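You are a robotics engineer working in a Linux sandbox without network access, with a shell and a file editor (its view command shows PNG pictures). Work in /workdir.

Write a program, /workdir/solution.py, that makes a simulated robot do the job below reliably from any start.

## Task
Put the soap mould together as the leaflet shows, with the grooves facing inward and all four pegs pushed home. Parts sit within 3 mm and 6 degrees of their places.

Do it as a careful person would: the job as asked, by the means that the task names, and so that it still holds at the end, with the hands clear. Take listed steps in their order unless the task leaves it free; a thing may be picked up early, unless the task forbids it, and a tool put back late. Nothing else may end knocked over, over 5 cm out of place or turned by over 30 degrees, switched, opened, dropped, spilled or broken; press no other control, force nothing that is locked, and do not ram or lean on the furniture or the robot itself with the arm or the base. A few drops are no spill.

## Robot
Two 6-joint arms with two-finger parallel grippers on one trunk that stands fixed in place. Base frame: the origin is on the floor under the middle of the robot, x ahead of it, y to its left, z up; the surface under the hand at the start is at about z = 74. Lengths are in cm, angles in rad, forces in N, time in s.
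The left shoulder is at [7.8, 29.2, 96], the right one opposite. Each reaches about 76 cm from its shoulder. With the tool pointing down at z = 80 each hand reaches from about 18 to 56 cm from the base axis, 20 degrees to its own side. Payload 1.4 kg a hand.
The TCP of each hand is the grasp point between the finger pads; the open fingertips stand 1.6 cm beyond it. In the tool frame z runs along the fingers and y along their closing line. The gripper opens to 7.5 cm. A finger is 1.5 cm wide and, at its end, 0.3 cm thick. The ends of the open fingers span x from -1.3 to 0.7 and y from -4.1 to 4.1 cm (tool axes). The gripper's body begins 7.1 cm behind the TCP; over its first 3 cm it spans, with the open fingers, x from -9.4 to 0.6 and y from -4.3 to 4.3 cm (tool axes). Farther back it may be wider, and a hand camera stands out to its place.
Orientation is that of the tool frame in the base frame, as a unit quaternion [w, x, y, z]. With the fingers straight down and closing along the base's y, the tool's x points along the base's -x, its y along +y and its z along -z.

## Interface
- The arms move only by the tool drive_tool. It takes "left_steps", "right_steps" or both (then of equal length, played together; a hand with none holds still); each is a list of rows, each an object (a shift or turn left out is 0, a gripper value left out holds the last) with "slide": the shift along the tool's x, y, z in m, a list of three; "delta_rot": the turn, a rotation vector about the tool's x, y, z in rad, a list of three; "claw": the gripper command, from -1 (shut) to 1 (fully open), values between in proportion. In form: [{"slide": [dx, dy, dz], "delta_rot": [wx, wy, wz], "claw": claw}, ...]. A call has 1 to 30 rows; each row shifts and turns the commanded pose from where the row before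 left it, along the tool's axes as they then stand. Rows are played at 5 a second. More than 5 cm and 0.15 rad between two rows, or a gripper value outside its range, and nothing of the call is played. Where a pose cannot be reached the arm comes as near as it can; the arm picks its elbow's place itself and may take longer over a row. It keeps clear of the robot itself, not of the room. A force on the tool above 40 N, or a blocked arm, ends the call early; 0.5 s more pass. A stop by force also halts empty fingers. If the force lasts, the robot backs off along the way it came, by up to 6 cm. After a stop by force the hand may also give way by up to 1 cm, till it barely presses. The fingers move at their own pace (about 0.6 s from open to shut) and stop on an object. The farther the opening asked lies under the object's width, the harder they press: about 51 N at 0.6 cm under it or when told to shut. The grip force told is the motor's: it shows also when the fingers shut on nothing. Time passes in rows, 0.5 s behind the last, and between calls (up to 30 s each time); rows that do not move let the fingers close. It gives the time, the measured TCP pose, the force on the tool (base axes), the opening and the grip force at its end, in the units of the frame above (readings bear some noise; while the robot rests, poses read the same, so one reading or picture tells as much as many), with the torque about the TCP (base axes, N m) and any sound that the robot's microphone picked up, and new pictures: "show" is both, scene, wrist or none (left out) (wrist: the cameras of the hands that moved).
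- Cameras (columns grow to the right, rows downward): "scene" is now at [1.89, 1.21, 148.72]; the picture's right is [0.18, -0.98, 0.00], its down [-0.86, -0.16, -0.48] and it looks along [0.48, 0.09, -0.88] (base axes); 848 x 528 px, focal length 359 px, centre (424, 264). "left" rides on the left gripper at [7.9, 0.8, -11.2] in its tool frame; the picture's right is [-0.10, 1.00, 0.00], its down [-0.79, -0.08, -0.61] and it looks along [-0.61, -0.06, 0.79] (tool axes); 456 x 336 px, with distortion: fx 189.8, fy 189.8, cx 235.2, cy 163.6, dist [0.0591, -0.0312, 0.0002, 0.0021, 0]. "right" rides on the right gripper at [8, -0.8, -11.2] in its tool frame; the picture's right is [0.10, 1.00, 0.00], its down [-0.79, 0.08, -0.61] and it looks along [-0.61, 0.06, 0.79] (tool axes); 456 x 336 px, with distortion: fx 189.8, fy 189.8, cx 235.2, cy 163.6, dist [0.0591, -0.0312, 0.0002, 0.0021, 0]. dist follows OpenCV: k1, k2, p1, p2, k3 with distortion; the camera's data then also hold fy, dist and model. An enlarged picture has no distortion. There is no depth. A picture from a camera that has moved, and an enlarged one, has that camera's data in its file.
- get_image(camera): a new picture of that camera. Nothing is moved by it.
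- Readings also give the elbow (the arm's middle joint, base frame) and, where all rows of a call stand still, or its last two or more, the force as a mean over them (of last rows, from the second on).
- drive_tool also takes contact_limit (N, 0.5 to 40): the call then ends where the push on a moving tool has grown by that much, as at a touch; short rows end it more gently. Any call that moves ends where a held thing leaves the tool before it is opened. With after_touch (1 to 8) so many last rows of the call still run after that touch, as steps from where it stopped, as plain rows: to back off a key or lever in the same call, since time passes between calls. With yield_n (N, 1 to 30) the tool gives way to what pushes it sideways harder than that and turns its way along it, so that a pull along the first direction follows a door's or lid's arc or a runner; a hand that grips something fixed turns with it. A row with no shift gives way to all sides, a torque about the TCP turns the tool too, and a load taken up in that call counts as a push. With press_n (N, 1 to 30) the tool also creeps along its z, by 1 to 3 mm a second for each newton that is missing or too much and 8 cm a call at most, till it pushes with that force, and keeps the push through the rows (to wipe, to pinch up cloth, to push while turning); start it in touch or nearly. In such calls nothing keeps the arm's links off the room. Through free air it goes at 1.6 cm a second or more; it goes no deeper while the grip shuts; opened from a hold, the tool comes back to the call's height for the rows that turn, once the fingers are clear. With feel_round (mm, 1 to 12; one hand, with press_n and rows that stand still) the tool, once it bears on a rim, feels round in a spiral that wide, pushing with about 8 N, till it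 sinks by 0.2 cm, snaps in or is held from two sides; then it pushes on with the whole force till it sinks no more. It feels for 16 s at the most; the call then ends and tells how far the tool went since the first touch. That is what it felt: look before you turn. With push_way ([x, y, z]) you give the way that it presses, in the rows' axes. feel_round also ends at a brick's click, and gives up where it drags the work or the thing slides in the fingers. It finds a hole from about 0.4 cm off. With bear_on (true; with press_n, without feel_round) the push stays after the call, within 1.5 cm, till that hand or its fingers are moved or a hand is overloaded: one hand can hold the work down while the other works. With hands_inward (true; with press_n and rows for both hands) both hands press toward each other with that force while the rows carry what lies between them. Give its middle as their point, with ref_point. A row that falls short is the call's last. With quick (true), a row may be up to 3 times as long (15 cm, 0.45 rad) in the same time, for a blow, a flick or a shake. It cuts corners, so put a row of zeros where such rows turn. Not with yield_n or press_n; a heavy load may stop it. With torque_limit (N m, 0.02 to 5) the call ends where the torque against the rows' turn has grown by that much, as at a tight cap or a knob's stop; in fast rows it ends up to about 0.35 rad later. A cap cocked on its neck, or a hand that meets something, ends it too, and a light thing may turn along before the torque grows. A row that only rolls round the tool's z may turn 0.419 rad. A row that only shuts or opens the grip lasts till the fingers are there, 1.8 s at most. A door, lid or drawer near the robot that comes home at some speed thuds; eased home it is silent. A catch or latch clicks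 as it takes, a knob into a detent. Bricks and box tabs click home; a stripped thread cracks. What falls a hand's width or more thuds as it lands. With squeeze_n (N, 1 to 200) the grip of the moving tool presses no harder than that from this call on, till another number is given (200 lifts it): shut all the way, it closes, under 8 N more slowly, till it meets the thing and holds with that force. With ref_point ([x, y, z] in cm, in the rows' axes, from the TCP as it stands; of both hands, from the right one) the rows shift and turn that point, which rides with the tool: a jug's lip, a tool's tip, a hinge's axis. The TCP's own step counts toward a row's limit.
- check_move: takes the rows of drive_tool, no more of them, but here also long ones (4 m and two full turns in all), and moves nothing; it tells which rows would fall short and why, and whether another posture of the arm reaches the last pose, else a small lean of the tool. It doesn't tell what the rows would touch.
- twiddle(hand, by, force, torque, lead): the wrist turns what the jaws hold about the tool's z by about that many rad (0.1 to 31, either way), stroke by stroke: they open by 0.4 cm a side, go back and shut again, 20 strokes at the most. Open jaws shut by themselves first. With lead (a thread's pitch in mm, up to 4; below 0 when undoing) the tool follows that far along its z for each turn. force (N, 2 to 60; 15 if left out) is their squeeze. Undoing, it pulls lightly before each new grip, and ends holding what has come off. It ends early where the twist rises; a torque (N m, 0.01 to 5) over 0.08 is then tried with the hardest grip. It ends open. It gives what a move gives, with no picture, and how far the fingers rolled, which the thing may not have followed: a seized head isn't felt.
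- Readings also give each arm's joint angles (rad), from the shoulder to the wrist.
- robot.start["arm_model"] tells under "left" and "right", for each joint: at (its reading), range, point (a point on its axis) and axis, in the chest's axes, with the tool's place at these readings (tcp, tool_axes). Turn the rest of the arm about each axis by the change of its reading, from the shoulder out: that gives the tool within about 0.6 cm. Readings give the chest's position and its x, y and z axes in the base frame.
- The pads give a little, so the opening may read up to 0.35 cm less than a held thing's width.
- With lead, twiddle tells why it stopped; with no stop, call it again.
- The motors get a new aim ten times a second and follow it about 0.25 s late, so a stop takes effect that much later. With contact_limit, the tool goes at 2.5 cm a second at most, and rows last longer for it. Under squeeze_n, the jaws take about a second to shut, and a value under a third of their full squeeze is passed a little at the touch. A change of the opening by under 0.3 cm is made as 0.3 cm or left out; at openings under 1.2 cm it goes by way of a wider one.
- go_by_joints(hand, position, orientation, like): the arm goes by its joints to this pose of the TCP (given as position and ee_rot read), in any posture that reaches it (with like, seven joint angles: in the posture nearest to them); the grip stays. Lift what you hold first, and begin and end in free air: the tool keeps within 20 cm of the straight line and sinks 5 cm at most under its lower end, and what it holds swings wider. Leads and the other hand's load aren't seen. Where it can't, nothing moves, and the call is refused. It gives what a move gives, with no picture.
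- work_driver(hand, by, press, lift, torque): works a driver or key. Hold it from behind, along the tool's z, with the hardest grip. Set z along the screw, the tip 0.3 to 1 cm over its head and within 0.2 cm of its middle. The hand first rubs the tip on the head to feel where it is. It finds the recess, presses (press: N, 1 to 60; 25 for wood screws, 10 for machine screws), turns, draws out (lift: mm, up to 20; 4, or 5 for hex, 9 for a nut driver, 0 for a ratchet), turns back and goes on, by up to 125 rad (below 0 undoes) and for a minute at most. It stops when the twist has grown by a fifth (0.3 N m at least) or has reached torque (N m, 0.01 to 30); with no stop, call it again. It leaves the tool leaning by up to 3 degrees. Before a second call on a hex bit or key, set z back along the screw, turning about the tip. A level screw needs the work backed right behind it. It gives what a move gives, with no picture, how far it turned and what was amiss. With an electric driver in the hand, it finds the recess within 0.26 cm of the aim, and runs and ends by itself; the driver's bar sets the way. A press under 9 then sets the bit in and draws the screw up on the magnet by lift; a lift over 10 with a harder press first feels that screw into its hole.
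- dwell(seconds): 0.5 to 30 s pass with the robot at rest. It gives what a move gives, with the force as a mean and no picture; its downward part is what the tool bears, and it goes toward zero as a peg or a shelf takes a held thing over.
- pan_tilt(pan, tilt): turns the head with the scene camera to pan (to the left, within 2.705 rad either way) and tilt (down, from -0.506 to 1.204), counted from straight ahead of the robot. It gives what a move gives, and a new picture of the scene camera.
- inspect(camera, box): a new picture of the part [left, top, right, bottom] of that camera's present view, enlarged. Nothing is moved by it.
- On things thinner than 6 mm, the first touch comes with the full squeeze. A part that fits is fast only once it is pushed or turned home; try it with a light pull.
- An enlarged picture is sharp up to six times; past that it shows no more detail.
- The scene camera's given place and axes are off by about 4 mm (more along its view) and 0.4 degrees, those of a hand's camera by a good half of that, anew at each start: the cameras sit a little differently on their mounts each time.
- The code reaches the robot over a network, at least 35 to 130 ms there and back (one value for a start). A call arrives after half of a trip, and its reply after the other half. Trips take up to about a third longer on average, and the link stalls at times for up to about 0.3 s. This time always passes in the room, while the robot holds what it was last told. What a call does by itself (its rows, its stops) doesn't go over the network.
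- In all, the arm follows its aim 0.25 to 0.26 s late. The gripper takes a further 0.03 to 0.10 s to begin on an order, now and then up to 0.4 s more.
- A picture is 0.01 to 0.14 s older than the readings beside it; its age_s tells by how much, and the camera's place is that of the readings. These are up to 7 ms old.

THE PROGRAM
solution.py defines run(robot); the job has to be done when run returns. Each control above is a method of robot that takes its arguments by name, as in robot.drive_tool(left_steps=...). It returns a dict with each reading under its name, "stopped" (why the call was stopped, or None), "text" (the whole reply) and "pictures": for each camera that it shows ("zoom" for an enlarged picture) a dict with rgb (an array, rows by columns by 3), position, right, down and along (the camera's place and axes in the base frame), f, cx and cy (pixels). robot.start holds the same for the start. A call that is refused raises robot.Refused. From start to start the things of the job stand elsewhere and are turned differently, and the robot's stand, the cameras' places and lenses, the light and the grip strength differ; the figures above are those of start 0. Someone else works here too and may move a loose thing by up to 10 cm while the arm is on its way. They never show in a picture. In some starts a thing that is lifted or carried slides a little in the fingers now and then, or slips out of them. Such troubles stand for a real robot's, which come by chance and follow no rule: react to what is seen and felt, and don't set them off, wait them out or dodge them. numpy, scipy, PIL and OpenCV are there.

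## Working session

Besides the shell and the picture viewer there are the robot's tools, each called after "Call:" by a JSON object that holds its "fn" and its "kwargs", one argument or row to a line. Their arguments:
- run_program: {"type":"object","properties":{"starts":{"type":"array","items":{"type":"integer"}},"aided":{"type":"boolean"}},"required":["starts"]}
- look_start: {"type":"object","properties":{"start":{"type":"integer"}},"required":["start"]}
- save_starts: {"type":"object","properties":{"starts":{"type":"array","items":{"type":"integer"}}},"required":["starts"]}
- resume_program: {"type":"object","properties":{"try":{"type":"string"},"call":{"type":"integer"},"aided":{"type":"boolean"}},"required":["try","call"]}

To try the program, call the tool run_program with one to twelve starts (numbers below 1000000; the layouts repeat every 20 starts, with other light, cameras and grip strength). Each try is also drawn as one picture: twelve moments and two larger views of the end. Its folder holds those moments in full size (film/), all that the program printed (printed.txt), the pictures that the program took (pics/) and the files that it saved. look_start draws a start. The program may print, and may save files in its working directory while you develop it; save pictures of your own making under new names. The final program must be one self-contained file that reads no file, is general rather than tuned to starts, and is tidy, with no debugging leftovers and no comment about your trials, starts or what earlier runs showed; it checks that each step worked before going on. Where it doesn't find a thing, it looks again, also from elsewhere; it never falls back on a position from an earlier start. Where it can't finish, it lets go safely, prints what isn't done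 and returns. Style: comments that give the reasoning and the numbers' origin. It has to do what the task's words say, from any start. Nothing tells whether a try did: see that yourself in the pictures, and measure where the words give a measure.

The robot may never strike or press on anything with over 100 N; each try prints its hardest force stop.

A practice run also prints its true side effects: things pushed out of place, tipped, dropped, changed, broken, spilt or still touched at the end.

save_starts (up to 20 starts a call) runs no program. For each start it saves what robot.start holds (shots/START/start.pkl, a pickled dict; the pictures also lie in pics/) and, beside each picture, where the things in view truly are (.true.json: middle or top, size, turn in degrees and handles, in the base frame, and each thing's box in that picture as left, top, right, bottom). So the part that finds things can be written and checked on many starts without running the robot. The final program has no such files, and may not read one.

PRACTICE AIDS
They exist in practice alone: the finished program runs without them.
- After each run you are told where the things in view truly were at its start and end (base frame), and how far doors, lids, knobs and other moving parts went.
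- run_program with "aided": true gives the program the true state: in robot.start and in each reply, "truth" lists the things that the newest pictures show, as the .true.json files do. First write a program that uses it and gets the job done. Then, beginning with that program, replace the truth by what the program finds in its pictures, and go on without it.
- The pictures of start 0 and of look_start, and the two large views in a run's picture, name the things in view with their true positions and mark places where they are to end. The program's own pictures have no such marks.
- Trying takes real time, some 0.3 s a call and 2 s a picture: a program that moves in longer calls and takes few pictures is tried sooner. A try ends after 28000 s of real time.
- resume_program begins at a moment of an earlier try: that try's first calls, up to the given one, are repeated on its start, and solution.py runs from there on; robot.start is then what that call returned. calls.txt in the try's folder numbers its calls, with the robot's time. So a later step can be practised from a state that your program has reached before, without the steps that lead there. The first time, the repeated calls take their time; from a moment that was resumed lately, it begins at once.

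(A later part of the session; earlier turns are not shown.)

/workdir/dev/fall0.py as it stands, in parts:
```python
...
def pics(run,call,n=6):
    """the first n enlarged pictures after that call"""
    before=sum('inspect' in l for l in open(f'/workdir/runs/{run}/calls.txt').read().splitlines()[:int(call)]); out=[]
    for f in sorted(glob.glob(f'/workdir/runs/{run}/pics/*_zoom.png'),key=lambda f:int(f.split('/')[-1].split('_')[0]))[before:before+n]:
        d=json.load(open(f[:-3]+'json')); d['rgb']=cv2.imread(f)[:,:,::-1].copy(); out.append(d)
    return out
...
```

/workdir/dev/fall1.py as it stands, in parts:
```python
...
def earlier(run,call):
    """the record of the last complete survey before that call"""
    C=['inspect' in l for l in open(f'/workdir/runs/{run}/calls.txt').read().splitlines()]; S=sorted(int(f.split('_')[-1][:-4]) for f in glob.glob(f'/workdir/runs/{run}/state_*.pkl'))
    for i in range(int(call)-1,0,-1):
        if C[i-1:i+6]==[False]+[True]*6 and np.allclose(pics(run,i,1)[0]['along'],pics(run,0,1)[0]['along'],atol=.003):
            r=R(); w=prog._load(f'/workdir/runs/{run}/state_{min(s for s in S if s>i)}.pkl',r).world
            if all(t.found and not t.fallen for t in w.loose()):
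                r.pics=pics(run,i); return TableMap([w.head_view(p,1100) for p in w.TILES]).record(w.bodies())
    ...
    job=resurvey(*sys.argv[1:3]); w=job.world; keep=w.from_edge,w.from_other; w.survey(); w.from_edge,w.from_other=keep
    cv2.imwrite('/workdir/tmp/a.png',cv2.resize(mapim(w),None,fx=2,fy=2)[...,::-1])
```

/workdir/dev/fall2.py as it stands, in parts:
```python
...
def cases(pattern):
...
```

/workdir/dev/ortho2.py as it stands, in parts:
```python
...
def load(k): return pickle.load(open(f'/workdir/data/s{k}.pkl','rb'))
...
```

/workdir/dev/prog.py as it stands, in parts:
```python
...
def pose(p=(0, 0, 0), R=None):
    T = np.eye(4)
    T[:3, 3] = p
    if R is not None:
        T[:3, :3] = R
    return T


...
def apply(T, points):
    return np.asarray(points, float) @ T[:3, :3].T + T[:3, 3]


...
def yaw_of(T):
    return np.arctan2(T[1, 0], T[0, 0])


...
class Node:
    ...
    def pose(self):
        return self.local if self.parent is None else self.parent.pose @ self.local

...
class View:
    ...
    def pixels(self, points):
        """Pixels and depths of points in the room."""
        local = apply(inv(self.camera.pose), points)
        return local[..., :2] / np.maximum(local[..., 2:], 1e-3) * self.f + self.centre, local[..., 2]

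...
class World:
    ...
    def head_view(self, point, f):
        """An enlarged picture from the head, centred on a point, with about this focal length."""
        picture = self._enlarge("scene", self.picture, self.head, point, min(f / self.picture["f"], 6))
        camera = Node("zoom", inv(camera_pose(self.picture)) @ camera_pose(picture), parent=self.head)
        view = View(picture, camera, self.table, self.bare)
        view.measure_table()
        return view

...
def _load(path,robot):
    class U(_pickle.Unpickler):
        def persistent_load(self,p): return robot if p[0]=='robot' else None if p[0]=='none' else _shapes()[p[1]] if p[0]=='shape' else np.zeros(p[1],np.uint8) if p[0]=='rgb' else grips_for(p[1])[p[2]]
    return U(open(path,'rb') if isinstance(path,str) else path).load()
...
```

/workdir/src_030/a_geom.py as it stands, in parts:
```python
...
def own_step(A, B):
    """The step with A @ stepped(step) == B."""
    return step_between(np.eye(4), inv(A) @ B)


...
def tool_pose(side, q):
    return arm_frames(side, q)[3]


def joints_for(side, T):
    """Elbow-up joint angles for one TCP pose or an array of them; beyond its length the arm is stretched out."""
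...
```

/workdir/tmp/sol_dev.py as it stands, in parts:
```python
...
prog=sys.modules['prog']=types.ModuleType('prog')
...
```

Call:
{"fn": "run_program", "kwargs": {
  "starts": [3000,3001,3002,3003,3004,3005,3006,3007,3008,3009,3010,3011],
  "aided": true
}}

```text
start 3000: the program ran to its end; ended at 340 s after 312 calls; force stops 0; side effects: none; picture: runs/031_start3000/film.png
truly, at the start (base frame, cm): soap mould base middle [40.9, 15.8, 74.9], turned -87.0 degrees; mould end board middle [46.6, -6.4, 77.6], turned -92.0 degrees; mould side board middle [47.9, 38.0, 76.5], turned -1.0 degrees; long divider middle [51.6, 46.5, 77.1], turned -7.0 degrees; top batten middle [67.5, 7.7, 74.6], turned -96.0 degrees; mould end board middle [46.2, -11.4, 77.6], turned -87.0 degrees; mould side board middle [45.5, 41.5, 76.5], turned 0.0 degrees; long divider middle [52.2, 50.7, 77.1], turned -7.0 degrees; top batten middle [47.2, 65.2, 74.6], turned -32.0 degrees; short divider middle [37.8, -21.5, 77.1], turned -73.0 degrees; mould peg middle [61.2, -20.8, 78.2], turned -116.0 degrees; short divider middle [38.9, -25.0, 77.1], turned -73.0 degrees; mould peg middle [59.5, -24.1, 78.2], turned -116.0 degrees; short divider middle [40.0, -28.6, 77.1], turned -73.0 degrees; mould peg middle [57.9, -27.4, 78.2], turned -116.0 degrees; short divider middle [41.1, -32.1, 77.1], turned -73.0 degrees
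truly, at the end (base frame, cm): soap mould base middle [39.3, 15.6, 74.9], turned -87.0 degrees; mould end board middle [38.5, 28.5, 78.8], turned 93.0 degrees; mould side board middle [47.4, 16.0, 78.3], turned -87.0 degrees; long divider middle [51.6, 46.5, 77.1], turned -7.0 degrees; top batten middle [61.4, 8.2, 74.6], turned -77.0 degrees; mould end board middle [40.0, 2.7, 78.8], turned -87.0 degrees; mould side board middle [31.2, 15.1, 78.3], turned 93.0 degrees; long divider middle [52.2, 50.7, 77.1], turned -7.0 degrees; top batten middle [47.2, 65.2, 74.6], turned -32.0 degrees; short divider middle [37.8, -21.5, 77.1], turned -73.0 degrees; mould peg middle [61.2, -20.8, 78.2], turned -116.0 degrees; short divider middle [38.9, -25.0, 77.1], turned -73.0 degrees; mould peg middle [59.5, -24.1, 78.2], turned -116.0 degrees; short divider middle [40.0, -28.6, 77.1], turned -73.0 degrees; mould peg middle [57.9, -27.4, 78.2], turned -116.0 degrees; short divider middle [41.1, -32.1, 77.1], turned -73.0 degrees
Trouble: the end board 1 is no longer in the right hand
Trouble: the end board 2 is no longer in the right hand
stopped on purpose

start 3001: the program ran to its end; ended at 375 s after 361 calls; force stops 0; side effects: none; picture: runs/031_start3001/film.png
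truly, at the start (base frame, cm): soap mould base middle [37.5, 6.3, 74.9], turned -93.0 degrees; mould end board middle [43.4, -14.6, 77.6], turned -97.0 degrees; mould side board middle [40.3, 26.3, 76.5], turned 1.0 degrees; long divider middle [35.1, 36.5, 77.1], turned -7.0 degrees; top batten middle [53.1, 6.2, 74.6], turned -89.0 degrees; mould end board middle [39.4, -22.0, 77.6], turned 90.0 degrees; mould side board middle [40.6, 29.9, 76.5], turned -2.0 degrees; long divider middle [35.6, 40.6, 77.1], turned -7.0 degrees; top batten middle [53.6, 50.7, 74.6], turned -178.0 degrees; short divider middle [36.9, -29.6, 77.1], turned -83.0 degrees; mould peg middle [51.8, -28.5, 78.2], turned -77.0 degrees; short divider middle [37.3, -33.3, 77.1], turned -83.0 degrees; mould peg middle [52.7, -32.1, 78.2], turned -77.0 degrees; short divider middle [37.8, -37.0, 77.1], turned -83.0 degrees; mould peg middle [53.5, -35.7, 78.2], turned -77.0 degrees; short divider middle [38.2, -40.6, 77.1], turned -83.0 degrees
truly, at the end (base frame, cm): soap mould base middle [37.5, 6.3, 74.9], turned -93.0 degrees; mould end board middle [38.2, 19.2, 78.8], turned 87.0 degrees; mould side board middle [29.4, 6.8, 78.3], turned 87.0 degrees; long divider middle [35.1, 36.5, 77.1], turned -7.0 degrees; top batten middle [53.1, 6.2, 74.6], turned -89.0 degrees; mould end board middle [36.8, -6.5, 78.8], turned -93.0 degrees; mould side board middle [45.6, 5.9, 78.3], turned -93.0 degrees; long divider middle [35.6, 40.6, 77.1], turned -7.0 degrees; top batten middle [53.6, 50.7, 74.6], turned -178.0 degrees; short divider middle [36.9, -29.6, 77.1], turned -83.0 degrees; mould peg middle [51.8, -28.5, 78.2], turned -77.0 degrees; short divider middle [37.3, -33.3, 77.1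], turned -83.0 degrees; mould peg middle [52.7, -32.1, 78.2], turned -77.0 degrees; short divider middle [37.8, -37.0, 77.1], turned -83.0 degrees; mould peg middle [53.5, -35.7, 78.2], turned -77.0 degrees; short divider middle [38.2, -40.6, 77.1], turned -83.0 degrees
Trouble: the side board 2 is no longer in the left hand
Trouble: the side board 1 is no longer in the left hand
Trouble: the side board 1 is no longer in the left hand
stopped on purpose

start 3002: the program ran to its end; ended at 462 s after 397 calls; force stops 0; side effects: none; picture: runs/031_start3002/film.png
truly, at the start (base frame, cm): soap mould base middle [40.4, 4.1, 74.9], turned 77.0 degrees; mould end board middle [62.0, -29.3, 77.6], turned 173.0 degrees; mould side board middle [45.9, 25.9, 76.5], turned 0.0 degrees; long divider middle [50.8, 45.0, 77.1], turned -1.0 degrees; top batten middle [59.7, 4.0, 74.6], turned 94.0 degrees; mould end board middle [44.6, -43.7, 77.6], turned -59.0 degrees; mould side board middle [44.0, 32.7, 76.5], turned 13.0 degrees; long divider middle [50.8, 49.2, 77.1], turned -1.0 degrees; top batten middle [51.7, 63.7, 74.6], turned 156.0 degrees; short divider middle [39.9, -18.2, 77.1], turned -87.0 degrees; mould peg middle [55.9, -18.2, 78.2], turned -102.0 degrees; short divider middle [40.1, -21.9, 77.1], turned -87.0 degrees; mould peg middle [55.1, -21.8, 78.2], turned -102.0 degrees; short divider middle [40.3, -25.5, 77.1], turned -87.0 degrees; mould peg middle [54.3, -25.5, 78.2], turned -102.0 degrees; short divider middle [40.5, -29.2, 77.1], turned -87.0 degrees
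truly, at the end (base frame, cm): soap mould base middle [40.4, 4.2, 74.9], turned 77.0 degrees; mould end board middle [37.4, -8.4, 78.8], turned -104.0 degrees; mould side board middle [32.5, 6.1, 78.3], turned 77.0 degrees; long divider middle [50.8, 45.0, 77.1], turned -1.0 degrees; top batten middle [55.7, 4.2, 74.6], turned 80.0 degrees; mould end board middle [43.4, 16.7, 78.8], turned 76.0 degrees; mould side board middle [48.3, 2.2, 78.3], turned -103.0 degrees; long divider middle [50.8, 49.2, 77.1], turned -1.0 degrees; top batten middle [51.7, 63.7, 74.6], turned 156.0 degrees; short divider middle [39.9, -18.2, 77.1], turned -87.0 degrees; mould peg middle [57.8, -18.8, 78.2], turned -133.0 degrees; short divider middle [40.1, -21.9, 77.1], turned -87.0 degrees; mould peg middle [58.0, -22.1, 78.2], turned -103.0 degrees; short divider middle [40.3, -25.6, 77.1], turned -87.0 degrees; mould peg middle [58.1, -26.0, 78.2], turned -103.0 degrees; short divider middle [40.6, -29.6, 77.1], turned -87.0 degrees
Trouble: the end board 1 is no longer in the right hand
Trouble: the end board 2 is no longer in the right hand
Trouble: the side board 1 is no longer in the left hand
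Trouble: the side board 2 is no longer in the left hand
stopped on purpose

start 3003: the program ran to its end; ended at 803 s after 455 calls; force stops 0; side effects: sm side1 on the floor; picture: runs/031_start3003/film.png
truly, at the start (base frame, cm): soap mould base middle [44.7, 16.3, 74.9], turned -95.0 degrees; mould end board middle [38.5, -4.4, 77.6], turned 90.0 degrees; mould side board middle [43.9, 37.4, 76.5], turned 1.0 degrees; long divider middle [42.3, 47.1, 77.1], turned 0.0 degrees; top batten middle [62.1, 18.9, 74.6], turned 88.0 degrees; mould end board middle [40.1, -12.7, 77.6], turned 96.0 degrees; mould side board middle [47.0, 42.0, 76.5], turned 2.0 degrees; long divider middle [42.3, 51.3, 77.1], turned 0.0 degrees; top batten middle [45.0, 64.2, 74.6], turned 143.0 degrees; short divider middle [36.8, -21.4, 77.1], turned -68.0 degrees; mould peg middle [58.2, -10.9, 78.2], turned -88.0 degrees; short divider middle [38.1, -24.8, 77.1], turned -68.0 degrees; mould peg middle [58.4, -14.6, 78.2], turned -88.0 degrees; short divider middle [39.5, -28.3, 77.1], turned -68.0 degrees; mould peg middle [58.5, -18.3, 78.2], turned -88.0 degrees; short divider middle [40.9, -31.7, 77.1], turned -68.0 degrees
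truly, at the end (base frame, cm): soap mould base middle [39.6, 16.6, 74.9], turned -94.0 degrees; mould end board middle [38.6, 3.8, 78.8], turned -94.0 degrees; mould side board middle [47.7, 16.0, 78.3], turned -94.0 degrees; long divider middle [42.3, 47.1, 77.1], turned 0.0 degrees; top batten middle [56.8, 19.0, 74.6], turned 93.0 degrees; mould end board middle [40.5, 29.5, 78.8], turned 86.0 degrees; mould side board middle [12.0, 28.3, 3.4], turned 120.0 degrees; long divider middle [42.3, 51.3, 77.1], turned 0.0 degrees; top batten middle [45.0, 64.2, 74.6], turned 143.0 degrees; short divider middle [36.8, -21.4, 77.1], turned -68.0 degrees; mould peg middle [58.2, -10.9, 78.2], turned -88.0 degrees; short divider middle [38.1, -24.8, 77.1], turned -68.0 degrees; mould peg middle [58.4, -14.6, 78.2], turned -88.0 degrees; short divider middle [39.5, -28.3, 77.1], turned -68.0 degrees; mould peg middle [58.5, -18.3, 78.2], turned -88.0 degrees; short divider middle [40.9, -31.7, 77.1], turned -68.0 degrees
Trouble: the end board 1 is no longer in the left hand
Trouble: the side board 2 is no longer in the left hand
Trouble: the side board 1 is no longer in the left hand
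Trouble: the side board 1 is not where it was
Trouble: the side board 1 is not where it was
Trouble: the side board 1 is not where it was
Trouble: the side board 1 is not where it was
Trouble: the side board 1 is not where it was
Trouble: the side board 1 is not where it was
Trouble: the fingers closed to 0.0 cm on the side board 1
Trouble: the side board 1 is not where it was
Not done: side board at (0, 8), peg at (-13, -9), peg at (-13, 9), peg at (13, -9), peg at (13, 9), long divider at (0, -3), long divider at (0, 3), short divider at (-7, 0), short divider at (-2, 0), short divider at (2, 0), short divider at (7, 0), batten at (0, -5), batten at (0, 5)

start 3004: the program ran to its end; ended at 421 s after 346 calls; force stops 0; side effects: none; picture: runs/031_start3004/film.png
truly, at the start (base frame, cm): soap mould base middle [35.0, 15.7, 74.9], turned 81.0 degrees; mould end board middle [36.6, -7.9, 77.6], turned -102.0 degrees; mould side board middle [40.5, 36.5, 76.5], turned 0.0 degrees; long divider middle [36.0, 46.0, 77.1], turned 0.0 degrees; top batten middle [58.0, 14.1, 74.6], turned 74.0 degrees; mould end board middle [56.5, -22.8, 77.6], turned 10.0 degrees; mould side board middle [39.5, 40.0, 76.5], turned 0.0 degrees; long divider middle [36.0, 50.2, 77.1], turned 0.0 degrees; top batten middle [45.2, 63.4, 74.6], turned -161.0 degrees; short divider middle [36.2, -18.3, 77.1], turned -86.0 degrees; mould peg middle [50.1, -17.8, 78.2], turned -95.0 degrees; short divider middle [36.4, -22.0, 77.1], turned -86.0 degrees; mould peg middle [49.8, -21.5, 78.2], turned -95.0 degrees; short divider middle [36.7, -25.7, 77.1], turned -86.0 degrees; mould peg middle [49.5, -25.2, 78.2], turned -95.0 degrees; short divider middle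 [36.9, -29.4, 77.1], turned -86.0 degrees
truly, at the end (base frame, cm): soap mould base middle [35.0, 15.7, 74.9], turned 81.0 degrees; mould end board middle [37.0, 28.5, 78.8], turned 81.0 degrees; mould side board middle [43.0, 14.6, 78.3], turned -99.0 degrees; long divider middle [36.0, 46.0, 77.1], turned 0.0 degrees; top batten middle [58.0, 14.1, 74.6], turned 74.0 degrees; mould end board middle [33.0, 3.0, 78.8], turned 81.0 degrees; mould side board middle [27.0, 17.0, 78.3], turned 81.0 degrees; long divider middle [36.0, 50.2, 77.1], turned 0.0 degrees; top batten middle [45.2, 63.4, 74.6], turned -161.0 degrees; short divider middle [36.2, -18.3, 77.1], turned -86.0 degrees; mould peg middle [50.1, -17.8, 78.2], turned -95.0 degrees; short divider middle [36.4, -22.0, 77.1], turned -86.0 degrees; mould peg middle [49.8, -21.5, 78.2], turned -95.0 degrees; short divider middle [36.7, -25.7, 77.1], turned -86.0 degrees; mould peg middle [49.5, -25.2, 78.2], turned -95.0 degrees; short divider middle [36.9, -29.4, 77.1], turned -86.0 degrees
Trouble: the end board 2 is no longer in the right hand
Trouble: the end board 2 is no longer in the right hand
Trouble: the side board 1 is no longer in the left hand
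stopped on purpose

start 3005: the program ran to its end; ended at 230 s after 227 calls; force stops 0; side effects: none; picture: runs/031_start3005/film.png
truly, at the start (base frame, cm): soap mould base middle [40.2, 14.3, 74.9], turned -86.0 degrees; mould end board middle [38.2, -6.6, 77.6], turned -89.0 degrees; mould side board middle [44.1, 35.3, 76.5], turned -1.0 degrees; long divider middle [37.5, 48.6, 77.1], turned -10.0 degrees; top batten middle [58.7, 11.2, 74.6], turned -86.0 degrees; mould end board middle [34.9, -11.2, 77.6], turned -91.0 degrees; mould side board middle [38.9, 40.3, 76.5], turned 3.0 degrees; long divider middle [38.2, 52.8, 77.1], turned -10.0 degrees; top batten middle [45.5, 63.5, 74.6], turned -16.0 degrees; short divider middle [33.8, -21.3, 77.1], turned -69.0 degrees; mould peg middle [62.7, -12.3, 78.2], turned -116.0 degrees; short divider middle [35.1, -24.7, 77.1], turned -69.0 degrees; mould peg middle [61.0, -15.6, 78.2], turned -116.0 degrees; short divider middle [36.4, -28.2, 77.1], turned -69.0 degrees; mould peg middle [59.4, -18.9, 78.2], turned -116.0 degrees; short divider middle [37.7, -31.6, 77.1], turned -69.0 degrees
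truly, at the end (base frame, cm): soap mould base middle [40.2, 14.3, 74.9], turned -86.0 degrees; mould end board middle [39.3, 27.1, 78.8], turned 94.0 degrees; mould side board middle [48.3, 14.8, 78.3], turned -86.0 degrees; long divider middle [37.5, 48.6, 77.1], turned -10.0 degrees; top batten middle [58.7, 11.2, 74.6], turned -86.0 degrees; mould end board middle [41.1, 1.4, 78.8], turned -86.0 degrees; mould side board middle [32.1, 13.7, 78.3], turned 94.0 degrees; long divider middle [38.2, 52.8, 77.1], turned -10.0 degrees; top batten middle [45.5, 63.5, 74.6], turned -16.0 degrees; short divider middle [33.8, -21.3, 77.1], turned -69.0 degrees; mould peg middle [62.7, -12.3, 78.2], turned -116.0 degrees; short divider middle [35.1, -24.7, 77.1], turned -69.0 degrees; mould peg middle [61.0, -15.6, 78.2], turned -116.0 degrees; short divider middle [36.4, -28.2, 77.1], turned -69.0 degrees; mould peg middle [59.4, -18.9, 78.2], turned -116.0 degrees; short divider middle [37.7, -31.6, 77.1], turned -69.0 degrees
Trouble: the end board 2 is no longer in the right hand
stopped on purpose

start 3006: the program ran to its end; ended at 507 s after 449 calls; force stops 0; side effects: none; picture: runs/031_start3006/film.png
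truly, at the start (base frame, cm): soap mould base middle [48.2, 6.2, 74.9], turned -94.0 degrees; mould end board middle [57.0, -14.5, 77.6], turned -95.0 degrees; mould side board middle [49.6, 27.2, 76.5], turned -3.0 degrees; long divider middle [51.0, 37.5, 77.1], turned 6.0 degrees; top batten middle [65.2, 7.9, 74.6], turned -85.0 degrees; mould end board middle [52.5, -19.7, 77.6], turned -92.0 degrees; mould side board middle [50.5, 31.5, 76.5], turned 0.0 degrees; long divider middle [50.5, 41.7, 77.1], turned 6.0 degrees; top batten middle [51.7, 54.2, 74.6], turned 29.0 degrees; short divider middle [44.3, -30.4, 77.1], turned -110.0 degrees; mould peg middle [58.4, -31.4, 78.2], turned -96.0 degrees; short divider middle [43.0, -33.9, 77.1], turned -110.0 degrees; mould peg middle [58.1, -35.1, 78.2], turned -96.0 degrees; short divider middle [41.8, -37.4, 77.1], turned -110.0 degrees; mould peg middle [57.7, -38.8, 78.2], turned -96.0 degrees; short divider middle [40.5, -40.8, 77.1], turned -110.0 degrees
truly, at the end (base frame, cm): soap mould base middle [43.3, 6.2, 74.9], turned -93.0 degrees; mould end board middle [42.7, -6.7, 78.8], turned -93.0 degrees; mould side board middle [51.4, 5.9, 78.3], turned -93.0 degrees; long divider middle [51.0, 37.5, 77.1], turned 6.0 degrees; top batten middle [62.2, 7.6, 74.6], turned -74.0 degrees; mould end board middle [43.9, 19.1, 78.8], turned 87.0 degrees; mould side board middle [35.1, 6.6, 78.3], turned 87.0 degrees; long divider middle [50.5, 41.7, 77.1], turned 6.0 degrees; top batten middle [61.2, 51.9, 74.6], turned 29.0 degrees; short divider middle [44.3, -30.4, 77.1], turned -110.0 degrees; mould peg middle [58.4, -31.4, 78.2], turned -96.0 degrees; short divider middle [43.0, -33.9, 77.1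], turned -110.0 degrees; mould peg middle [58.1, -35.1, 78.2], turned -96.0 degrees; short divider middle [41.8, -37.4, 77.1], turned -110.0 degrees; mould peg middle [57.7, -38.8, 78.2], turned -96.0 degrees; short divider middle [40.5, -40.8, 77.1], turned -110.0 degrees
Trouble: the end board 2 is no longer in the right hand
Trouble: the end board 2 is no longer in the left hand
Trouble: the end board 1 is no longer in the right hand
Trouble: the side board 1 is no longer in the left hand
Trouble: the batten 1 is not where it was
stopped on purpose

start 3007: the program ran to its end; ended at 414 s after 370 calls; force stops 0; side effects: none; picture: runs/031_start3007/film.png
truly, at the start (base frame, cm): soap mould base middle [38.4, 7.2, 74.9], turned -89.0 degrees; mould end board middle [31.4, -15.2, 77.6], turned -102.0 degrees; mould side board middle [38.7, 57.4, 76.5], turned -177.0 degrees; long divider middle [40.5, 39.2, 77.1], turned 1.0 degrees; top batten middle [58.1, -1.8, 74.6], turned 98.0 degrees; mould end board middle [38.8, -22.0, 77.6], turned -88.0 degrees; mould side board middle [65.0, 28.5, 76.5], turned -174.0 degrees; long divider middle [40.4, 43.4, 77.1], turned 1.0 degrees; top batten middle [40.2, 50.1, 74.6], turned 4.0 degrees; short divider middle [37.0, -28.3, 77.1], turned -100.0 degrees; mould peg middle [51.8, -30.7, 78.2], turned -76.0 degrees; short divider middle [36.4, -32.0, 77.1], turned -100.0 degrees; mould peg middle [52.7, -34.3, 78.2], turned -76.0 degrees; short divider middle [35.7, -35.6, 77.1], turned -100.0 degrees; mould peg middle [53.6, -37.9, 78.2], turned -76.0 degrees; short divider middle [35.1, -39.3, 77.1], turned -100.0 degrees
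truly, at the end (base frame, cm): soap mould base middle [38.4, 7.2, 74.9], turned -89.0 degrees; mould end board middle [38.2, 20.1, 78.8], turned 90.0 degrees; mould side board middle [30.3, 7.2, 78.3], turned 91.0 degrees; long divider middle [40.5, 39.2, 77.1], turned 1.0 degrees; top batten middle [58.1, -1.8, 74.6], turned 98.0 degrees; mould end board middle [38.6, -5.7, 78.8], turned -90.0 degrees; mould side board middle [46.5, 7.2, 78.3], turned -89.0 degrees; long divider middle [40.4, 43.4, 77.1], turned 1.0 degrees; top batten middle [40.2, 50.1, 74.6], turned 4.0 degrees; short divider middle [37.0, -28.3, 77.1], turned -100.0 degrees; mould peg middle [51.8, -30.7, 78.2], turned -76.0 degrees; short divider middle [36.4, -32.0, 77.1], turned -100.0 degrees; mould peg middle [52.7, -34.3, 78.2], turned -76.0 degrees; short divider middle [35.7, -35.6, 77.1], turned -100.0 degrees; mould peg middle [53.6, -37.9, 78.2], turned -76.0 degrees; short divider middle [35.1, -39.3, 77.1], turned -100.0 degrees
Trouble: the end board 1 is no longer in the right hand
Trouble: the side board 2 is no longer in the left hand
Trouble: something holds the left hand back
Trouble: something holds the left hand back
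Trouble: something holds the left hand back
Trouble: something holds the left hand back
stopped on purpose

start 3008: the program ran to its end; ended at 398 s after 369 calls; force stops 0; side effects: none; picture: runs/031_start3008/film.png
truly, at the start (base frame, cm): soap mould base middle [43.3, 9.7, 74.9], turned -92.0 degrees; mould end board middle [43.3, -11.9, 77.6], turned -90.0 degrees; mould side board middle [46.0, 32.1, 76.5], turned 4.0 degrees; long divider middle [52.8, 43.1, 77.1], turned -3.0 degrees; top batten middle [62.6, 8.8, 74.6], turned -101.0 degrees; mould end board middle [46.4, -15.9, 77.6], turned -91.0 degrees; mould side board middle [44.8, 37.7, 76.5], turned -1.0 degrees; long divider middle [53.0, 47.3, 77.1], turned -3.0 degrees; top batten middle [49.4, 53.5, 74.6], turned 175.0 degrees; short divider middle [41.8, -24.1, 77.1], turned -86.0 degrees; mould peg middle [59.8, -25.2, 78.2], turned -112.0 degrees; short divider middle [42.0, -27.8, 77.1], turned -86.0 degrees; mould peg middle [58.4, -28.7, 78.2], turned -112.0 degrees; short divider middle [42.3, -31.5, 77.1], turned -86.0 degrees; mould peg middle [57.1, -32.1, 78.2], turned -112.0 degrees; short divider middle [42.6, -35.1, 77.1], turned -86.0 degrees
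truly, at the end (base frame, cm): soap mould base middle [38.9, 9.6, 74.9], turned -92.0 degrees; mould end board middle [38.5, -3.3, 78.8], turned -92.0 degrees; mould side board middle [58.0, 13.2, 75.5], turned -95.0 degrees; long divider middle [52.8, 43.1, 77.1], turned -3.0 degrees; top batten middle [54.8, 10.2, 74.6], turned -90.0 degrees; mould end board middle [39.4, 22.5, 78.8], turned 88.0 degrees; mould side board middle [30.8, 10.0, 78.3], turned 88.0 degrees; long divider middle [53.0, 47.3, 77.1], turned -3.0 degrees; top batten middle [49.4, 53.5, 74.6], turned 175.0 degrees; short divider middle [41.8, -24.1, 77.1], turned -86.0 degrees; mould peg middle [59.8, -25.2, 78.2], turned -112.0 degrees; short divider middle [42.0, -27.8, 77.1], turned -86.0 degrees; mould peg middle [58.4, -28.7, 78.2], turned -112.0 degrees; short divider middle [42.3, -31.5, 77.1], turned -86.0 degrees; mould peg middle [57.1, -32.1, 78.2], turned -112.0 degrees; short divider middle [42.6, -35.1, 77.1], turned -86.0 degrees
Trouble: the end board 2 is no longer in the right hand
Trouble: the side board 1 is no longer in the left hand
Trouble: the side board 1 is no longer in the left hand
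Trouble: no side board can be brought to its place
Trouble: no side board can be brought to its place
Trouble: no side board can be brought to its place
Trouble: no side board can be brought to its place
Trouble: no side board can be brought to its place
Trouble: no side board can be brought to its place
Trouble: no side board can be brought to its place
Not done: side board at (0, -8), peg at (-13, -9), peg at (-13, 9), peg at (13, -9), peg at (13, 9), long divider at (0, -3), long divider at (0, 3), short divider at (-7, 0), short divider at (-2, 0), short divider at (2, 0), short divider at (7, 0), batten at (0, -5), batten at (0, 5)

start 3009: the program ran to its end; ended at 589 s after 473 calls; force stops 0; side effects: none; picture: runs/031_start3009/film.png
truly, at the start (base frame, cm): soap mould base middle [43.0, 15.3, 74.9], turned -89.0 degrees; mould end board middle [45.0, -5.7, 77.6], turned -90.0 degrees; mould side board middle [43.3, 36.0, 76.5], turned 5.0 degrees; long divider middle [47.9, 48.6, 77.1], turned -15.0 degrees; top batten middle [59.6, 17.0, 74.6], turned -97.0 degrees; mould end board middle [57.6, -10.3, 77.6], turned -95.0 degrees; mould side board middle [45.5, 41.5, 76.5], turned 0.0 degrees; long divider middle [49.0, 52.7, 77.1], turned -15.0 degrees; top batten middle [50.2, 67.3, 74.6], turned 0.0 degrees; short divider middle [34.9, -12.9, 77.1], turned -87.0 degrees; mould peg middle [60.8, -16.8, 78.2], turned -94.0 degrees; short divider middle [35.1, -16.6, 77.1], turned -87.0 degrees; mould peg middle [60.6, -20.5, 78.2], turned -94.0 degrees; short divider middle [35.2, -20.3, 77.1], turned -87.0 degrees; mould peg middle [60.3, -24.2, 78.2], turned -94.0 degrees; short divider middle [35.4, -24.0,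 77.1], turned -87.0 degrees
truly, at the end (base frame, cm): soap mould base middle [39.6, 15.0, 74.9], turned -88.0 degrees; mould end board middle [39.2, 27.9, 78.8], turned 92.0 degrees; mould side board middle [31.4, 14.9, 78.3], turned 92.0 degrees; long divider middle [48.0, 48.9, 77.1], turned -14.0 degrees; top batten middle [55.7, 17.7, 74.6], turned -92.0 degrees; mould end board middle [39.9, 2.1, 78.8], turned -88.0 degrees; mould side board middle [47.6, 15.3, 78.3], turned -88.0 degrees; long divider middle [49.0, 52.7, 77.1], turned -14.0 degrees; top batten middle [50.2, 67.3, 74.6], turned 0.0 degrees; short divider middle [34.9, -12.9, 77.1], turned -87.0 degrees; mould peg middle [60.8, -16.8, 78.2], turned -94.0 degrees; short divider middle [35.1, -16.6, 77.1], turned -87.0 degrees; mould peg middle [60.6, -20.5, 78.2], turned -94.0 degrees; short divider middle [35.2, -20.3, 77.1], turned -87.0 degrees; mould peg middle [60.3, -24.2, 78.2], turned -94.0 degrees; short divider middle [35.4, -24.0, 77.1], turned -87.0 degrees
Trouble: the end board 1 is no longer in the left hand
Trouble: the end board 2 is no longer in the right hand
Trouble: the side board 2 is no longer in the left hand
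Trouble: the side board 1 is no longer in the left hand
stopped on purpose

start 3010: the program ran to its end; ended at 419 s after 349 calls; force stops 0; side effects: none; picture: runs/031_start3010/film.png
truly, at the start (base frame, cm): soap mould base middle [40.2, 10.8, 74.9], turned -92.0 degrees; mould end board middle [54.8, -11.1, 77.6], turned -87.0 degrees; mould side board middle [42.5, 33.2, 76.5], turned 1.0 degrees; long divider middle [49.3, 45.4, 77.1], turned 3.0 degrees; top batten middle [59.1, 12.3, 74.6], turned -91.0 degrees; mould end board middle [41.3, -16.9, 77.6], turned -90.0 degrees; mould side board middle [44.4, 39.2, 76.5], turned 0.0 degrees; long divider middle [49.1, 49.6, 77.1], turned 3.0 degrees; top batten middle [55.2, 61.8, 74.6], turned -173.0 degrees; short divider middle [42.5, -23.4, 77.1], turned -88.0 degrees; mould peg middle [61.2, -16.8, 78.2], turned -72.0 degrees; short divider middle [42.6, -27.1, 77.1], turned -88.0 degrees; mould peg middle [62.4, -20.3, 78.2], turned -72.0 degrees; short divider middle [42.7, -30.8, 77.1], turned -88.0 degrees; mould peg middle [63.6, -23.8, 78.2], turned -72.0 degrees; short divider middle [42.8, -34.5, 77.1], turned -88.0 degrees
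truly, at the end (base frame, cm): soap mould base middle [39.1, 10.7, 74.9], turned -92.0 degrees; mould end board middle [39.5, 23.7, 78.8], turned 88.0 degrees; mould side board middle [31.0, 11.1, 78.3], turned 88.0 degrees; long divider middle [49.3, 45.4, 77.1], turned 3.0 degrees; top batten middle [56.2, 12.2, 74.6], turned -83.0 degrees; mould end board middle [38.7, -2.1, 78.8], turned 88.0 degrees; mould side board middle [47.2, 10.6, 78.3], turned -92.0 degrees; long divider middle [49.1, 49.6, 77.1], turned 3.0 degrees; top batten middle [55.2, 61.8, 74.6], turned -173.0 degrees; short divider middle [42.5, -23.7, 77.1], turned -88.0 degrees; mould peg middle [61.2, -16.8, 78.2], turned -72.0 degrees; short divider middle [42.6, -27.1, 77.1], turned -88.0 degrees; mould peg middle [62.4, -20.3, 78.2], turned -72.0 degrees; short divider middle [42.7, -30.8, 77.1], turned -88.0 degrees; mould peg middle [63.6, -23.8, 78.2], turned -72.0 degrees; short divider middle [42.8, -34.5, 77.1], turned -88.0 degrees
Trouble: the end board 2 is no longer in the right hand
Trouble: the end board 1 is no longer in the right hand
stopped on purpose

start 3011: the program ran to its end; ended at 906 s after 507 calls; force stops 0; side effects: sm side1 on the floor; picture: runs/031_start3011/film.png
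truly, at the start (base frame, cm): soap mould base middle [48.1, 24.7, 74.9], turned -92.0 degrees; mould end board middle [70.6, 17.1, 77.6], turned 175.0 degrees; mould side board middle [51.8, 47.1, 76.5], turned -175.0 degrees; long divider middle [44.9, 57.8, 77.1], turned -1.0 degrees; top batten middle [64.9, 13.0, 74.6], turned 94.0 degrees; mould end board middle [45.8, 1.9, 77.6], turned -98.0 degrees; mould side board middle [50.1, 52.5, 76.5], turned 1.0 degrees; long divider middle [45.0, 62.0, 77.1], turned -1.0 degrees; top batten middle [49.0, 74.1, 74.6], turned -23.0 degrees; short divider middle [44.6, -10.3, 77.1], turned -103.0 degrees; mould peg middle [60.5, -5.2, 78.2], turned -102.0 degrees; short divider middle [43.7, -13.9, 77.1], turned -103.0 degrees; mould peg middle [59.7, -8.8, 78.2], turned -102.0 degrees; short divider middle [42.9, -17.5, 77.1], turned -103.0 degrees; mould peg middle [58.9, -12.5, 78.2], turned -102.0 degrees; short divider middle [42.0, -21.1, 77.1], turned -103.0 degrees
truly, at the end (base frame, cm): soap mould base middle [43.3, 25.1, 74.9], turned -92.0 degrees; mould end board middle [42.8, 12.2, 78.8], turned -92.0 degrees; mould side board middle [51.4, 24.9, 78.3], turned -92.0 degrees; long divider middle [44.9, 57.8, 77.1], turned -1.0 degrees; top batten middle [58.5, 12.1, 74.6], turned 96.0 degrees; mould end board middle [43.8, 38.0, 78.8], turned 88.0 degrees; mould side board middle [12.7, 42.8, 0.7], turned -122.0 degrees; long divider middle [45.0, 62.0, 77.1], turned -1.0 degrees; top batten middle [47.0, 68.2, 74.6], turned -4.0 degrees; short divider middle [44.6, -10.3, 77.1], turned -103.0 degrees; mould peg middle [60.5, -5.2, 78.2], turned -102.0 degrees; short divider middle [43.7, -13.9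, 77.1], turned -103.0 degrees; mould peg middle [59.7, -8.8, 78.2], turned -102.0 degrees; short divider middle [42.9, -17.5, 77.1], turned -103.0 degrees; mould peg middle [58.9, -12.5, 78.2], turned -102.0 degrees; short divider middle [42.0, -21.1, 77.1], turned -103.0 degrees
Trouble: the end board 2 is no longer in the left hand
Trouble: the side board 2 is no longer in the left hand
Trouble: the side board 1 is no longer in the left hand
Trouble: the side board 1 is not where it was
Trouble: no side board can be brought to its place
Trouble: no side board can be brought to its place
Trouble: no side board can be brought to its place
Trouble: the side board 1 is not where it was
Trouble: no side board can be brought to its place
Trouble: no side board can be brought to its place
Trouble: the side board 1 is not where it was
Not done: side board at (0, 8), peg at (-13, -9), peg at (-13, 9), peg at (13, -9), peg at (13, 9), long divider at (0, -3), long divider at (0, 3), short divider at (-7, 0), short divider at (-2, 0), short divider at (2, 0), short divider at (7, 0), batten at (0, -5), batten at (0, 5)
```

```bash
cd /workdir; for r in 3004 3010; do echo == $r; grep -E "DROP|fallen|search end|truth|HOP end|HANDOVER|examined end" runs/031_start$r/log.txt | sed -n '3,22p' | sed -E 's/^ *[0-9]+ //' | cut -c1-130; done; for r in 3003 3011; do echo == $r; grep -E "DROP|fallen|search side|truth|HOP side|HANDOVER|SOUND" runs/031_start$r/log.txt | sed -n '/HOP side board 1/,$p' | head -9| sed -E 's/^ *[0-9]+ //' | cut -c1-130; done
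```

```text
== 3004
HOP end board 1 left at 0, heading 180, pitch 15 -> a free place at (36, 15) 8.04 2
HOP end board 1 left at 0, heading 0, pitch 10 -> end board at (13, 0) 4.00 1
HOP end board 2 right at 0, heading 180, pitch 5 -> end board at (-13, 0) 5.13 1
DROP end board 2 16 25 [43.65 -5.60 86.85] 35.75
fallen 0 156/0.42/0.92/74.8/90 151/0.58/0.93/74.8/90 151/0.42/0.92/74.7/90 150/0.57/0.93/74.8/90
fallen -20 11/0.24/0.76/78.3/96 8/0.18/0.81/78.0/83 8/0.18/0.81/78.3/82 3/0.17/0.81/77.4/96
fallen 20 17/0.22/0.80/77.8/83 15/0.21/0.79/78.0/82 9/0.21/0.80/78.0/82 5/0.19/0.76/78.3/125
search end board 2 0.60 True [43.28 -8.24 74.95] -164.69 90.25
   truth ([42.1, -5.3, 74.9], -49.0, 90) mine [42.33 -4.77 74.93]
examined end board 1 0.40 611 0.07 [-0.02 -0.01  0.06 |-0.3 -0.1 -0.0]
HANDOVER end board 2 0.30 right flat at 2, heading 0, pitch 15 -> at -2, heading 0, pitch 10 0.00 0.43 [47.00 0.00 92.00] -165.00 
fallen 0 177/0.44/0.93/74.8/90 177/0.44/0.93/74.8/90 176/0.44/0.93/74.8/90 153/0.60/0.93/74.8/90
fallen -20 20/0.23/0.81/77.5/84 19/0.28/0.85/76.5/90 8/0.18/0.81/78.2/82 1/0.17/0.72/79.0/84
fallen 20 19/0.23/0.79/77.2/84 17/0.22/0.80/77.9/82 14/0.26/0.77/78.4/91 9/0.21/0.78/77.5/83
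search end board 2 0.60 True [42.21 -8.33 74.92] -165.31 90.07
   truth ([41.0, -5.4, 74.9], -27.0, 90) mine [41.30 -4.85 74.91]
examined end board 1 0.40 611 0.08 [-0.02 -0.01  0.06 |-0.3 -0.1 -0.0]
HANDOVER end board 2 0.30 right flat at 2, heading 0, pitch 30 -> at -2, heading 0, pitch 5 0.00 0.89 [47.00 12.00 92.00] -150.00 
HOP end board 2 left at -2, heading 0, pitch 5 -> a free place at (30, 15) 8.24 2
HOP end board 2 right at 0, heading 180, pitch 15 -> end board at (-13, 0) 4.08 1
== 3010
HOP end board 2 right at 0, heading 180, pitch 15 -> a free place at (36, 9) 8.05 2
DROP end board 2 7 22 [41.03 -16.35 85.12] 3.15
fallen 0 74/0.46/0.96/74.8/90 74/0.47/0.96/74.8/90 74/0.64/0.96/74.8/90 73/0.63/0.96/74.8/90
fallen -20 1/0.18/0.76/78.4/98 1/0.17/0.72/78.7/87 -0/0.15/0.76/78.1/98 -1/0.14/0.78/78.4/124
fallen 20 4/0.20/0.75/78.7/89 3/0.20/0.82/78.3/91 2/0.18/0.81/78.3/81 2/0.17/0.81/78.3/80
search end board 2 0.62 True [38.76 -19.73 74.91] 173.54 89.79
   truth ([39.7, -15.7, 74.9], -89.0, 90) mine [39.16 -16.15 74.92]
HANDOVER end board 2 0.30 right flat at 2, heading 0, pitch 15 -> at -2, heading 0, pitch 10 0.00 0.43 [47.00 0.00 92.00] -165.00 
HOP end board 2 left at -2, heading 0, pitch 10 -> a free place at (39, 9) 8.12 2
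HOP end board 2 left at 0, heading 180, pitch 10 -> end board at (-13, 0) 4.00 1
HOP end board 1 right at 0, heading 180, pitch 25 -> a free place at (39, 12) 8.36 2
DROP end board 1 5 17 [54.03 -11.34 83.75] -0.81
search end board 1 0.57 False [54.05 -12.05 74.00] 0.63 0.00
   truth ([54.5, -11.5, 77.6], -89.0, 0) mine [54.05 -12.05 77.60]
examined end board 2 0.47 416 -0.02 [-0.02  0.01 -0.02 | 0.0 -0.0 -0.1]
HOP end board 1 right at -2, heading 180, pitch 20 -> a free place at (39, 12) 8.41 2
HOP end board 1 left at 0, heading 0, pitch 10 -> end board at (13, 0) 4.00 1
examined end board 1 0.49 536 -0.04 [ 0.02 -0.03 -0.04 |-0.2  0.0 -0.0]
examined end board 2 0.46 416 -0.01 [-0.02 -0.00 -0.02 | 0.0 -0.0 -0.1]
== 3003
HOP side board 1 left at -2, heading 0, pitch 0 -> side board at (0, 8) 4.68 1
DROP side board 1 20 21 [27.41 17.52 85.74] -97.56
   SOUND heard thud, thud
fallen 0 0/0.21/0.00/76.8/5 -0/0.10/0.33/83.5/3 -0/0.15/0.00/76.6/4 -0/0.10/0.32/83.8/5
fallen -20 3/0.17/0.53/80.4/117 3/0.17/0.53/80.5/63 0/0.17/0.38/86.3/119 0/0.18/0.39/86.5/56
fallen 20 14/0.28/0.67/81.0/62 13/0.28/0.67/81.1/118 5/0.17/0.67/81.2/118 5/0.17/0.67/81.2/61
search side board 1 0.44 True [42.75 18.14 79.85] -107.82 61.98
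   truth ([12.0, 28.0, 3.4], 119.0, 110) mine [44.94 17.89 81.02]
HANDOVER side board 1 0.30 left flat at 4, heading 0, pitch 15 -> at 0, heading 0, pitch 0 0.00 0.56 [47.00 12.00 92.00] 180.00 60
== 3011
HOP side board 1 left at 0, heading 0, pitch 15 -> side board at (0, 8) 4.11 1
DROP side board 1 17 21 [36.24 27.30 86.69] -111.02
   SOUND heard thud
fallen 0 4/0.18/0.64/76.6/3 0/0.20/0.00/76.1/129 -0/0.10/0.39/83.8/128 0/0.20/0.00/76.3/65
fallen -20 11/0.27/0.47/80.7/125 5/0.17/0.47/80.3/56 0/0.21/0.29/86.0/123 0/0.22/0.45/80.4/63
fallen 20 -0/0.14/0.00/80.4/117 0/0.15/0.44/87.1/120 -0/0.11/0.00/81.5/58 0/0.16/0.00/82.1/50
search side board 1 0.30 True [50.83 22.34 82.42] 101.72 125.26
   truth ([12.7, 42.8, 0.7], -122.0, 90) mine [48.79 22.42 80.98]
HANDOVER side board 1 0.30 left flat at 4, heading 0, pitch 15 -> at 0, heading 0, pitch 0 0.00 0.56 [47.00 12.00 92.00] 180.00 60
```

```bash
cd /workdir; grep -B4 -m2 "holds the left" runs/031_start3007/log.txt | cut -c1-190; grep -E "HANDOVER|search side" runs/031_start3007/log.txt | tail -n 7| cut -c1-160; cd dev; cat > q.py <<'E'
from fall2 import *
prog._LOG=io.StringIO(); out=[]; ims=[]
for run,call,name,tr in cases('031*'):
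    if not tr or not any(t[2]>20 and t[0][2]>70 for t in tr): continue
    S=sorted(int(f.split('_')[-1][:-4]) for f in glob.glob(f'/workdir/runs/{run}/state_*.pkl'))
    r=R(); w=prog._load(f'/workdir/runs/{run}/state_{min(s for s in S if s>int(call))}.pkl',r).world; r.pics=pics(run,call)
    p=next(p for p in w.parts if p.name==name); vs=[w.head_view(q,1100) for q in w.TILES]; c=apply(p.pose,p.shape.bounds.mean(0))
    v=max(vs,key=lambda v:np.minimum(v.pixels(c)[0],v.size-v.pixels(c)[0]).min()); uv=v.pixels(c)[0]
    im=cv2.resize(cv2.getRectSubPix(v.rgb,(400,400),tuple(map(float,uv))),(260,260),interpolation=cv2.INTER_AREA)
    cv2.putText(im,f'{run[-4:]} {call} {"up" if p.pose[2,1]>0 else "down"}',(5,15),0,.5,(255,255,0),2); ims.append(im)
while len(ims)%6: ims.append(ims[0]*0)
cv2.imwrite('/workdir/tmp/a.png',np.vstack([np.hstack(ims[i:i+6]) for i in range(0,len(ims),6)])[...,::-1]); print(len(ims))
E
python q.py
```

```text
 690    look 57 l un 0 sup 0.48 0.64 low 0.48 hand [-0.01 -0.01  0.05 |-0.0 -0.0  0.0] side board 1 [-0.00 -0.00  0.00 | 0.0 -0.0 -0.0] 0.48
 692    move l 2 open 0.0 gap 1.36 by [-0.03 -0.12 -0.12] lag [ 0.04  0.15  0.13 | 0.2  0.1  0.2] F [0, -1, 1] 
 694    move l 2 gap 1.36 by [0.02 -0.18 0.84] lag [-0.17  0.15 -0.25 | 0.2  0.9  0.1] F [5, -1, -2] 
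 700    move l 25 gap 1.36 by [-6.87 4.35 8.77] lag [ 1.44 -0.17 -0.07 |-0.3 -3.2 -0.0] F [3, 0, -2] 
 700 TROUBLE something holds the left hand back 
 700 STATE 275 open ['side board at (0, -8)'] 1
 708    move l 26 gap 1.36 by [-47.48 22.95 9.76] lag [-0.79  0.32  2.85 | 0.5  3.1  0.1] F [0, -2, -3] 
 708 TROUBLE something holds the left hand back 
  74 search side board 1 0.60 False [64.14 28.33 73.75] 6.04 0.14
  74 search side board 2 0.68 False [37.88 57.24 73.71] 3.57 0.18
 468 search side board 2 0.59 True [52.47 21.22 78.94] 60.38 95.09
 498 HANDOVER side board 2 0.30 left flat at -4, heading 180, pitch 15 -> at 0, heading 180, pitch 0 0.00 0.97 [47.00 12.00 92.00] 0.00 60.00
12
```

View /workdir/tmp/a.png

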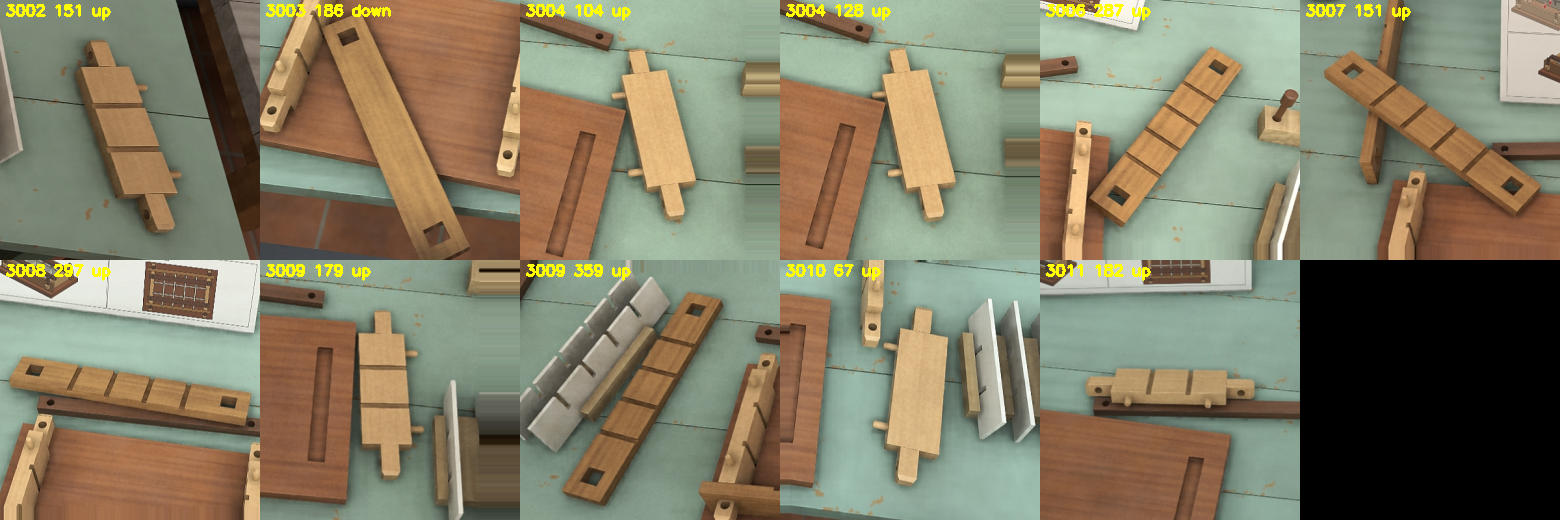

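```bash
cd /workdir; sed -n '/HOP side board 1/,$p' runs/031_start3007/log.txt | grep -E "HOP|move l (1|2)[0-9]|TROUBLE|SET" | head -16 | cut -c1-150; cd dev; cat > q.py <<'E'
from fall2 import *
r=R(); w=prog._load('/workdir/runs/031_start3007/state_275.pkl',r).world; a=w.arms[0]
print(a.joints,a.reading[:3,3],a.model.faults[:6]/DEG,a.load.pose[:3,3],yaw_of(a.load.pose)/DEG)
E
python q.py; ls ../runs/031_start3007/film | head -20; sed -n 275p ../runs/031_start3007/calls.txt
```

```text
 675 HOP side board 1 left at 0, heading 180, pitch 30 -> a free place at (57, 33) 11.34 2
 679    move l 19 open 2.8 gap 2.77 by [33.04 18.55 3.62] lag [ 0.12 -0.03  0.19 | 0.1 -0.0 -0.2] F [-5, -1, 0] 
 700    move l 25 gap 1.36 by [-6.87 4.35 8.77] lag [ 1.44 -0.17 -0.07 |-0.3 -3.2 -0.0] F [3, 0, -2] 
 700 TROUBLE something holds the left hand back 
 708    move l 26 gap 1.36 by [-47.48 22.95 9.76] lag [-0.79  0.32  2.85 | 0.5  3.1  0.1] F [0, -2, -3] 
 708 TROUBLE something holds the left hand back 
 725 HOP side board 1 left at 0, heading 180, pitch 30 -> a free place at (57, 33) 12.02 2
 734    move l 25 gap 1.36 by [45.98 -22.84 -9.78] lag [ 2.11 -0.50  0.08 |-0.6 -4.7 -0.1] F [0, 0, -2] 
 734 TROUBLE something holds the left hand back 
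 743    move l 26 gap 1.36 by [-48.15 23.28 9.61] lag [-1.11  0.45  4.00 | 0.6  4.9 -0.1] F [-1, -2, -3] 
 743 TROUBLE something holds the left hand back 
 764 SET DOWN side board 1 a free place at (42, 27)
 776    move l 21 gap 1.36 by [30.94 -28.55 -7.78] lag [-0.27 -0.35  0.07 |-0.1  0.4  0.0] F [-2, 0, -2] 
 797    move l 21 gap 2.77 by [-29.73 29.55 15.93] lag [-0.11 -0.35  0.16 |-0.2 -0.1  0.1] F [0, 0, -1] 
 811 HOP side board 1 left at 2, heading 180, pitch -10 -> side board at (0, -8) 6.71 1
 814    move l 20 open 2.8 gap 2.77 by [33.11 -28.87 -12.05] lag [ 0.10 -0.31  0.16 |-0.2 -0.5 -0.0] F [-2, 1, 0] 
[-0.03  1.14  0.45  1.45 -0.52 -1.63] [59.28 32.87 88.59] [-0.45  0.84  0.48  3.04 -0.62  0.47] [58.69 32.78 83.79] 90.01014633917994
00_0s.png
01_37s.png
02_59s.png
03_100s.png
04_118s.png
05_144s.png
06_170s.png
07_222s.png
08_260s.png
09_307s.png
10_366s.png
11_414s.png
275 329.8 s drive_tool
```

```bash
cd /workdir; (cat src/a_geom.py; cat <<'E'
def run(robot):
    s=robot.start; w,x,y,z=s['left_ee_rot']; T0=pose(s['left_position'],Rotation.from_quat([x,y,z,w]).as_matrix()); q0=joints_for('left',T0)
    def chk(q):
        P=[tool_pose('left',q0+(np.array(q)-q0)*k) for k in np.linspace(0,1,7)]
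        rows=[{'slide':(own_step(a,b)[:3]/100).tolist(),'delta_rot':own_step(a,b)[3:].tolist()} for a,b in zip(P,P[1:])]
        return robot.check_move(left_steps=rows)['text']
    ok=chk(q0+.05); f=open('all.txt','w'); print(ok[:100]); print(chk([-0.03,1.14,0.45,1.53,-0.52,-1.63])[:400])
    for q3 in (1.3,1.42,1.52):
        print('q3',q3)
        for q4 in (-0.9,-0.6,-0.3,0,0.3,0.6,0.9):
            r=[chk([0.3,0.7,0.8,q3,q4,q5]) for q5 in np.arange(-2,2.1,.5)]; print(q3,q4,r,file=f)
            print(f'{q4:4.1f}',''.join('.' if t[:30]==ok[:30] else 'X' for t in r))
E
) > solution.py
```

```text
(no output)
```

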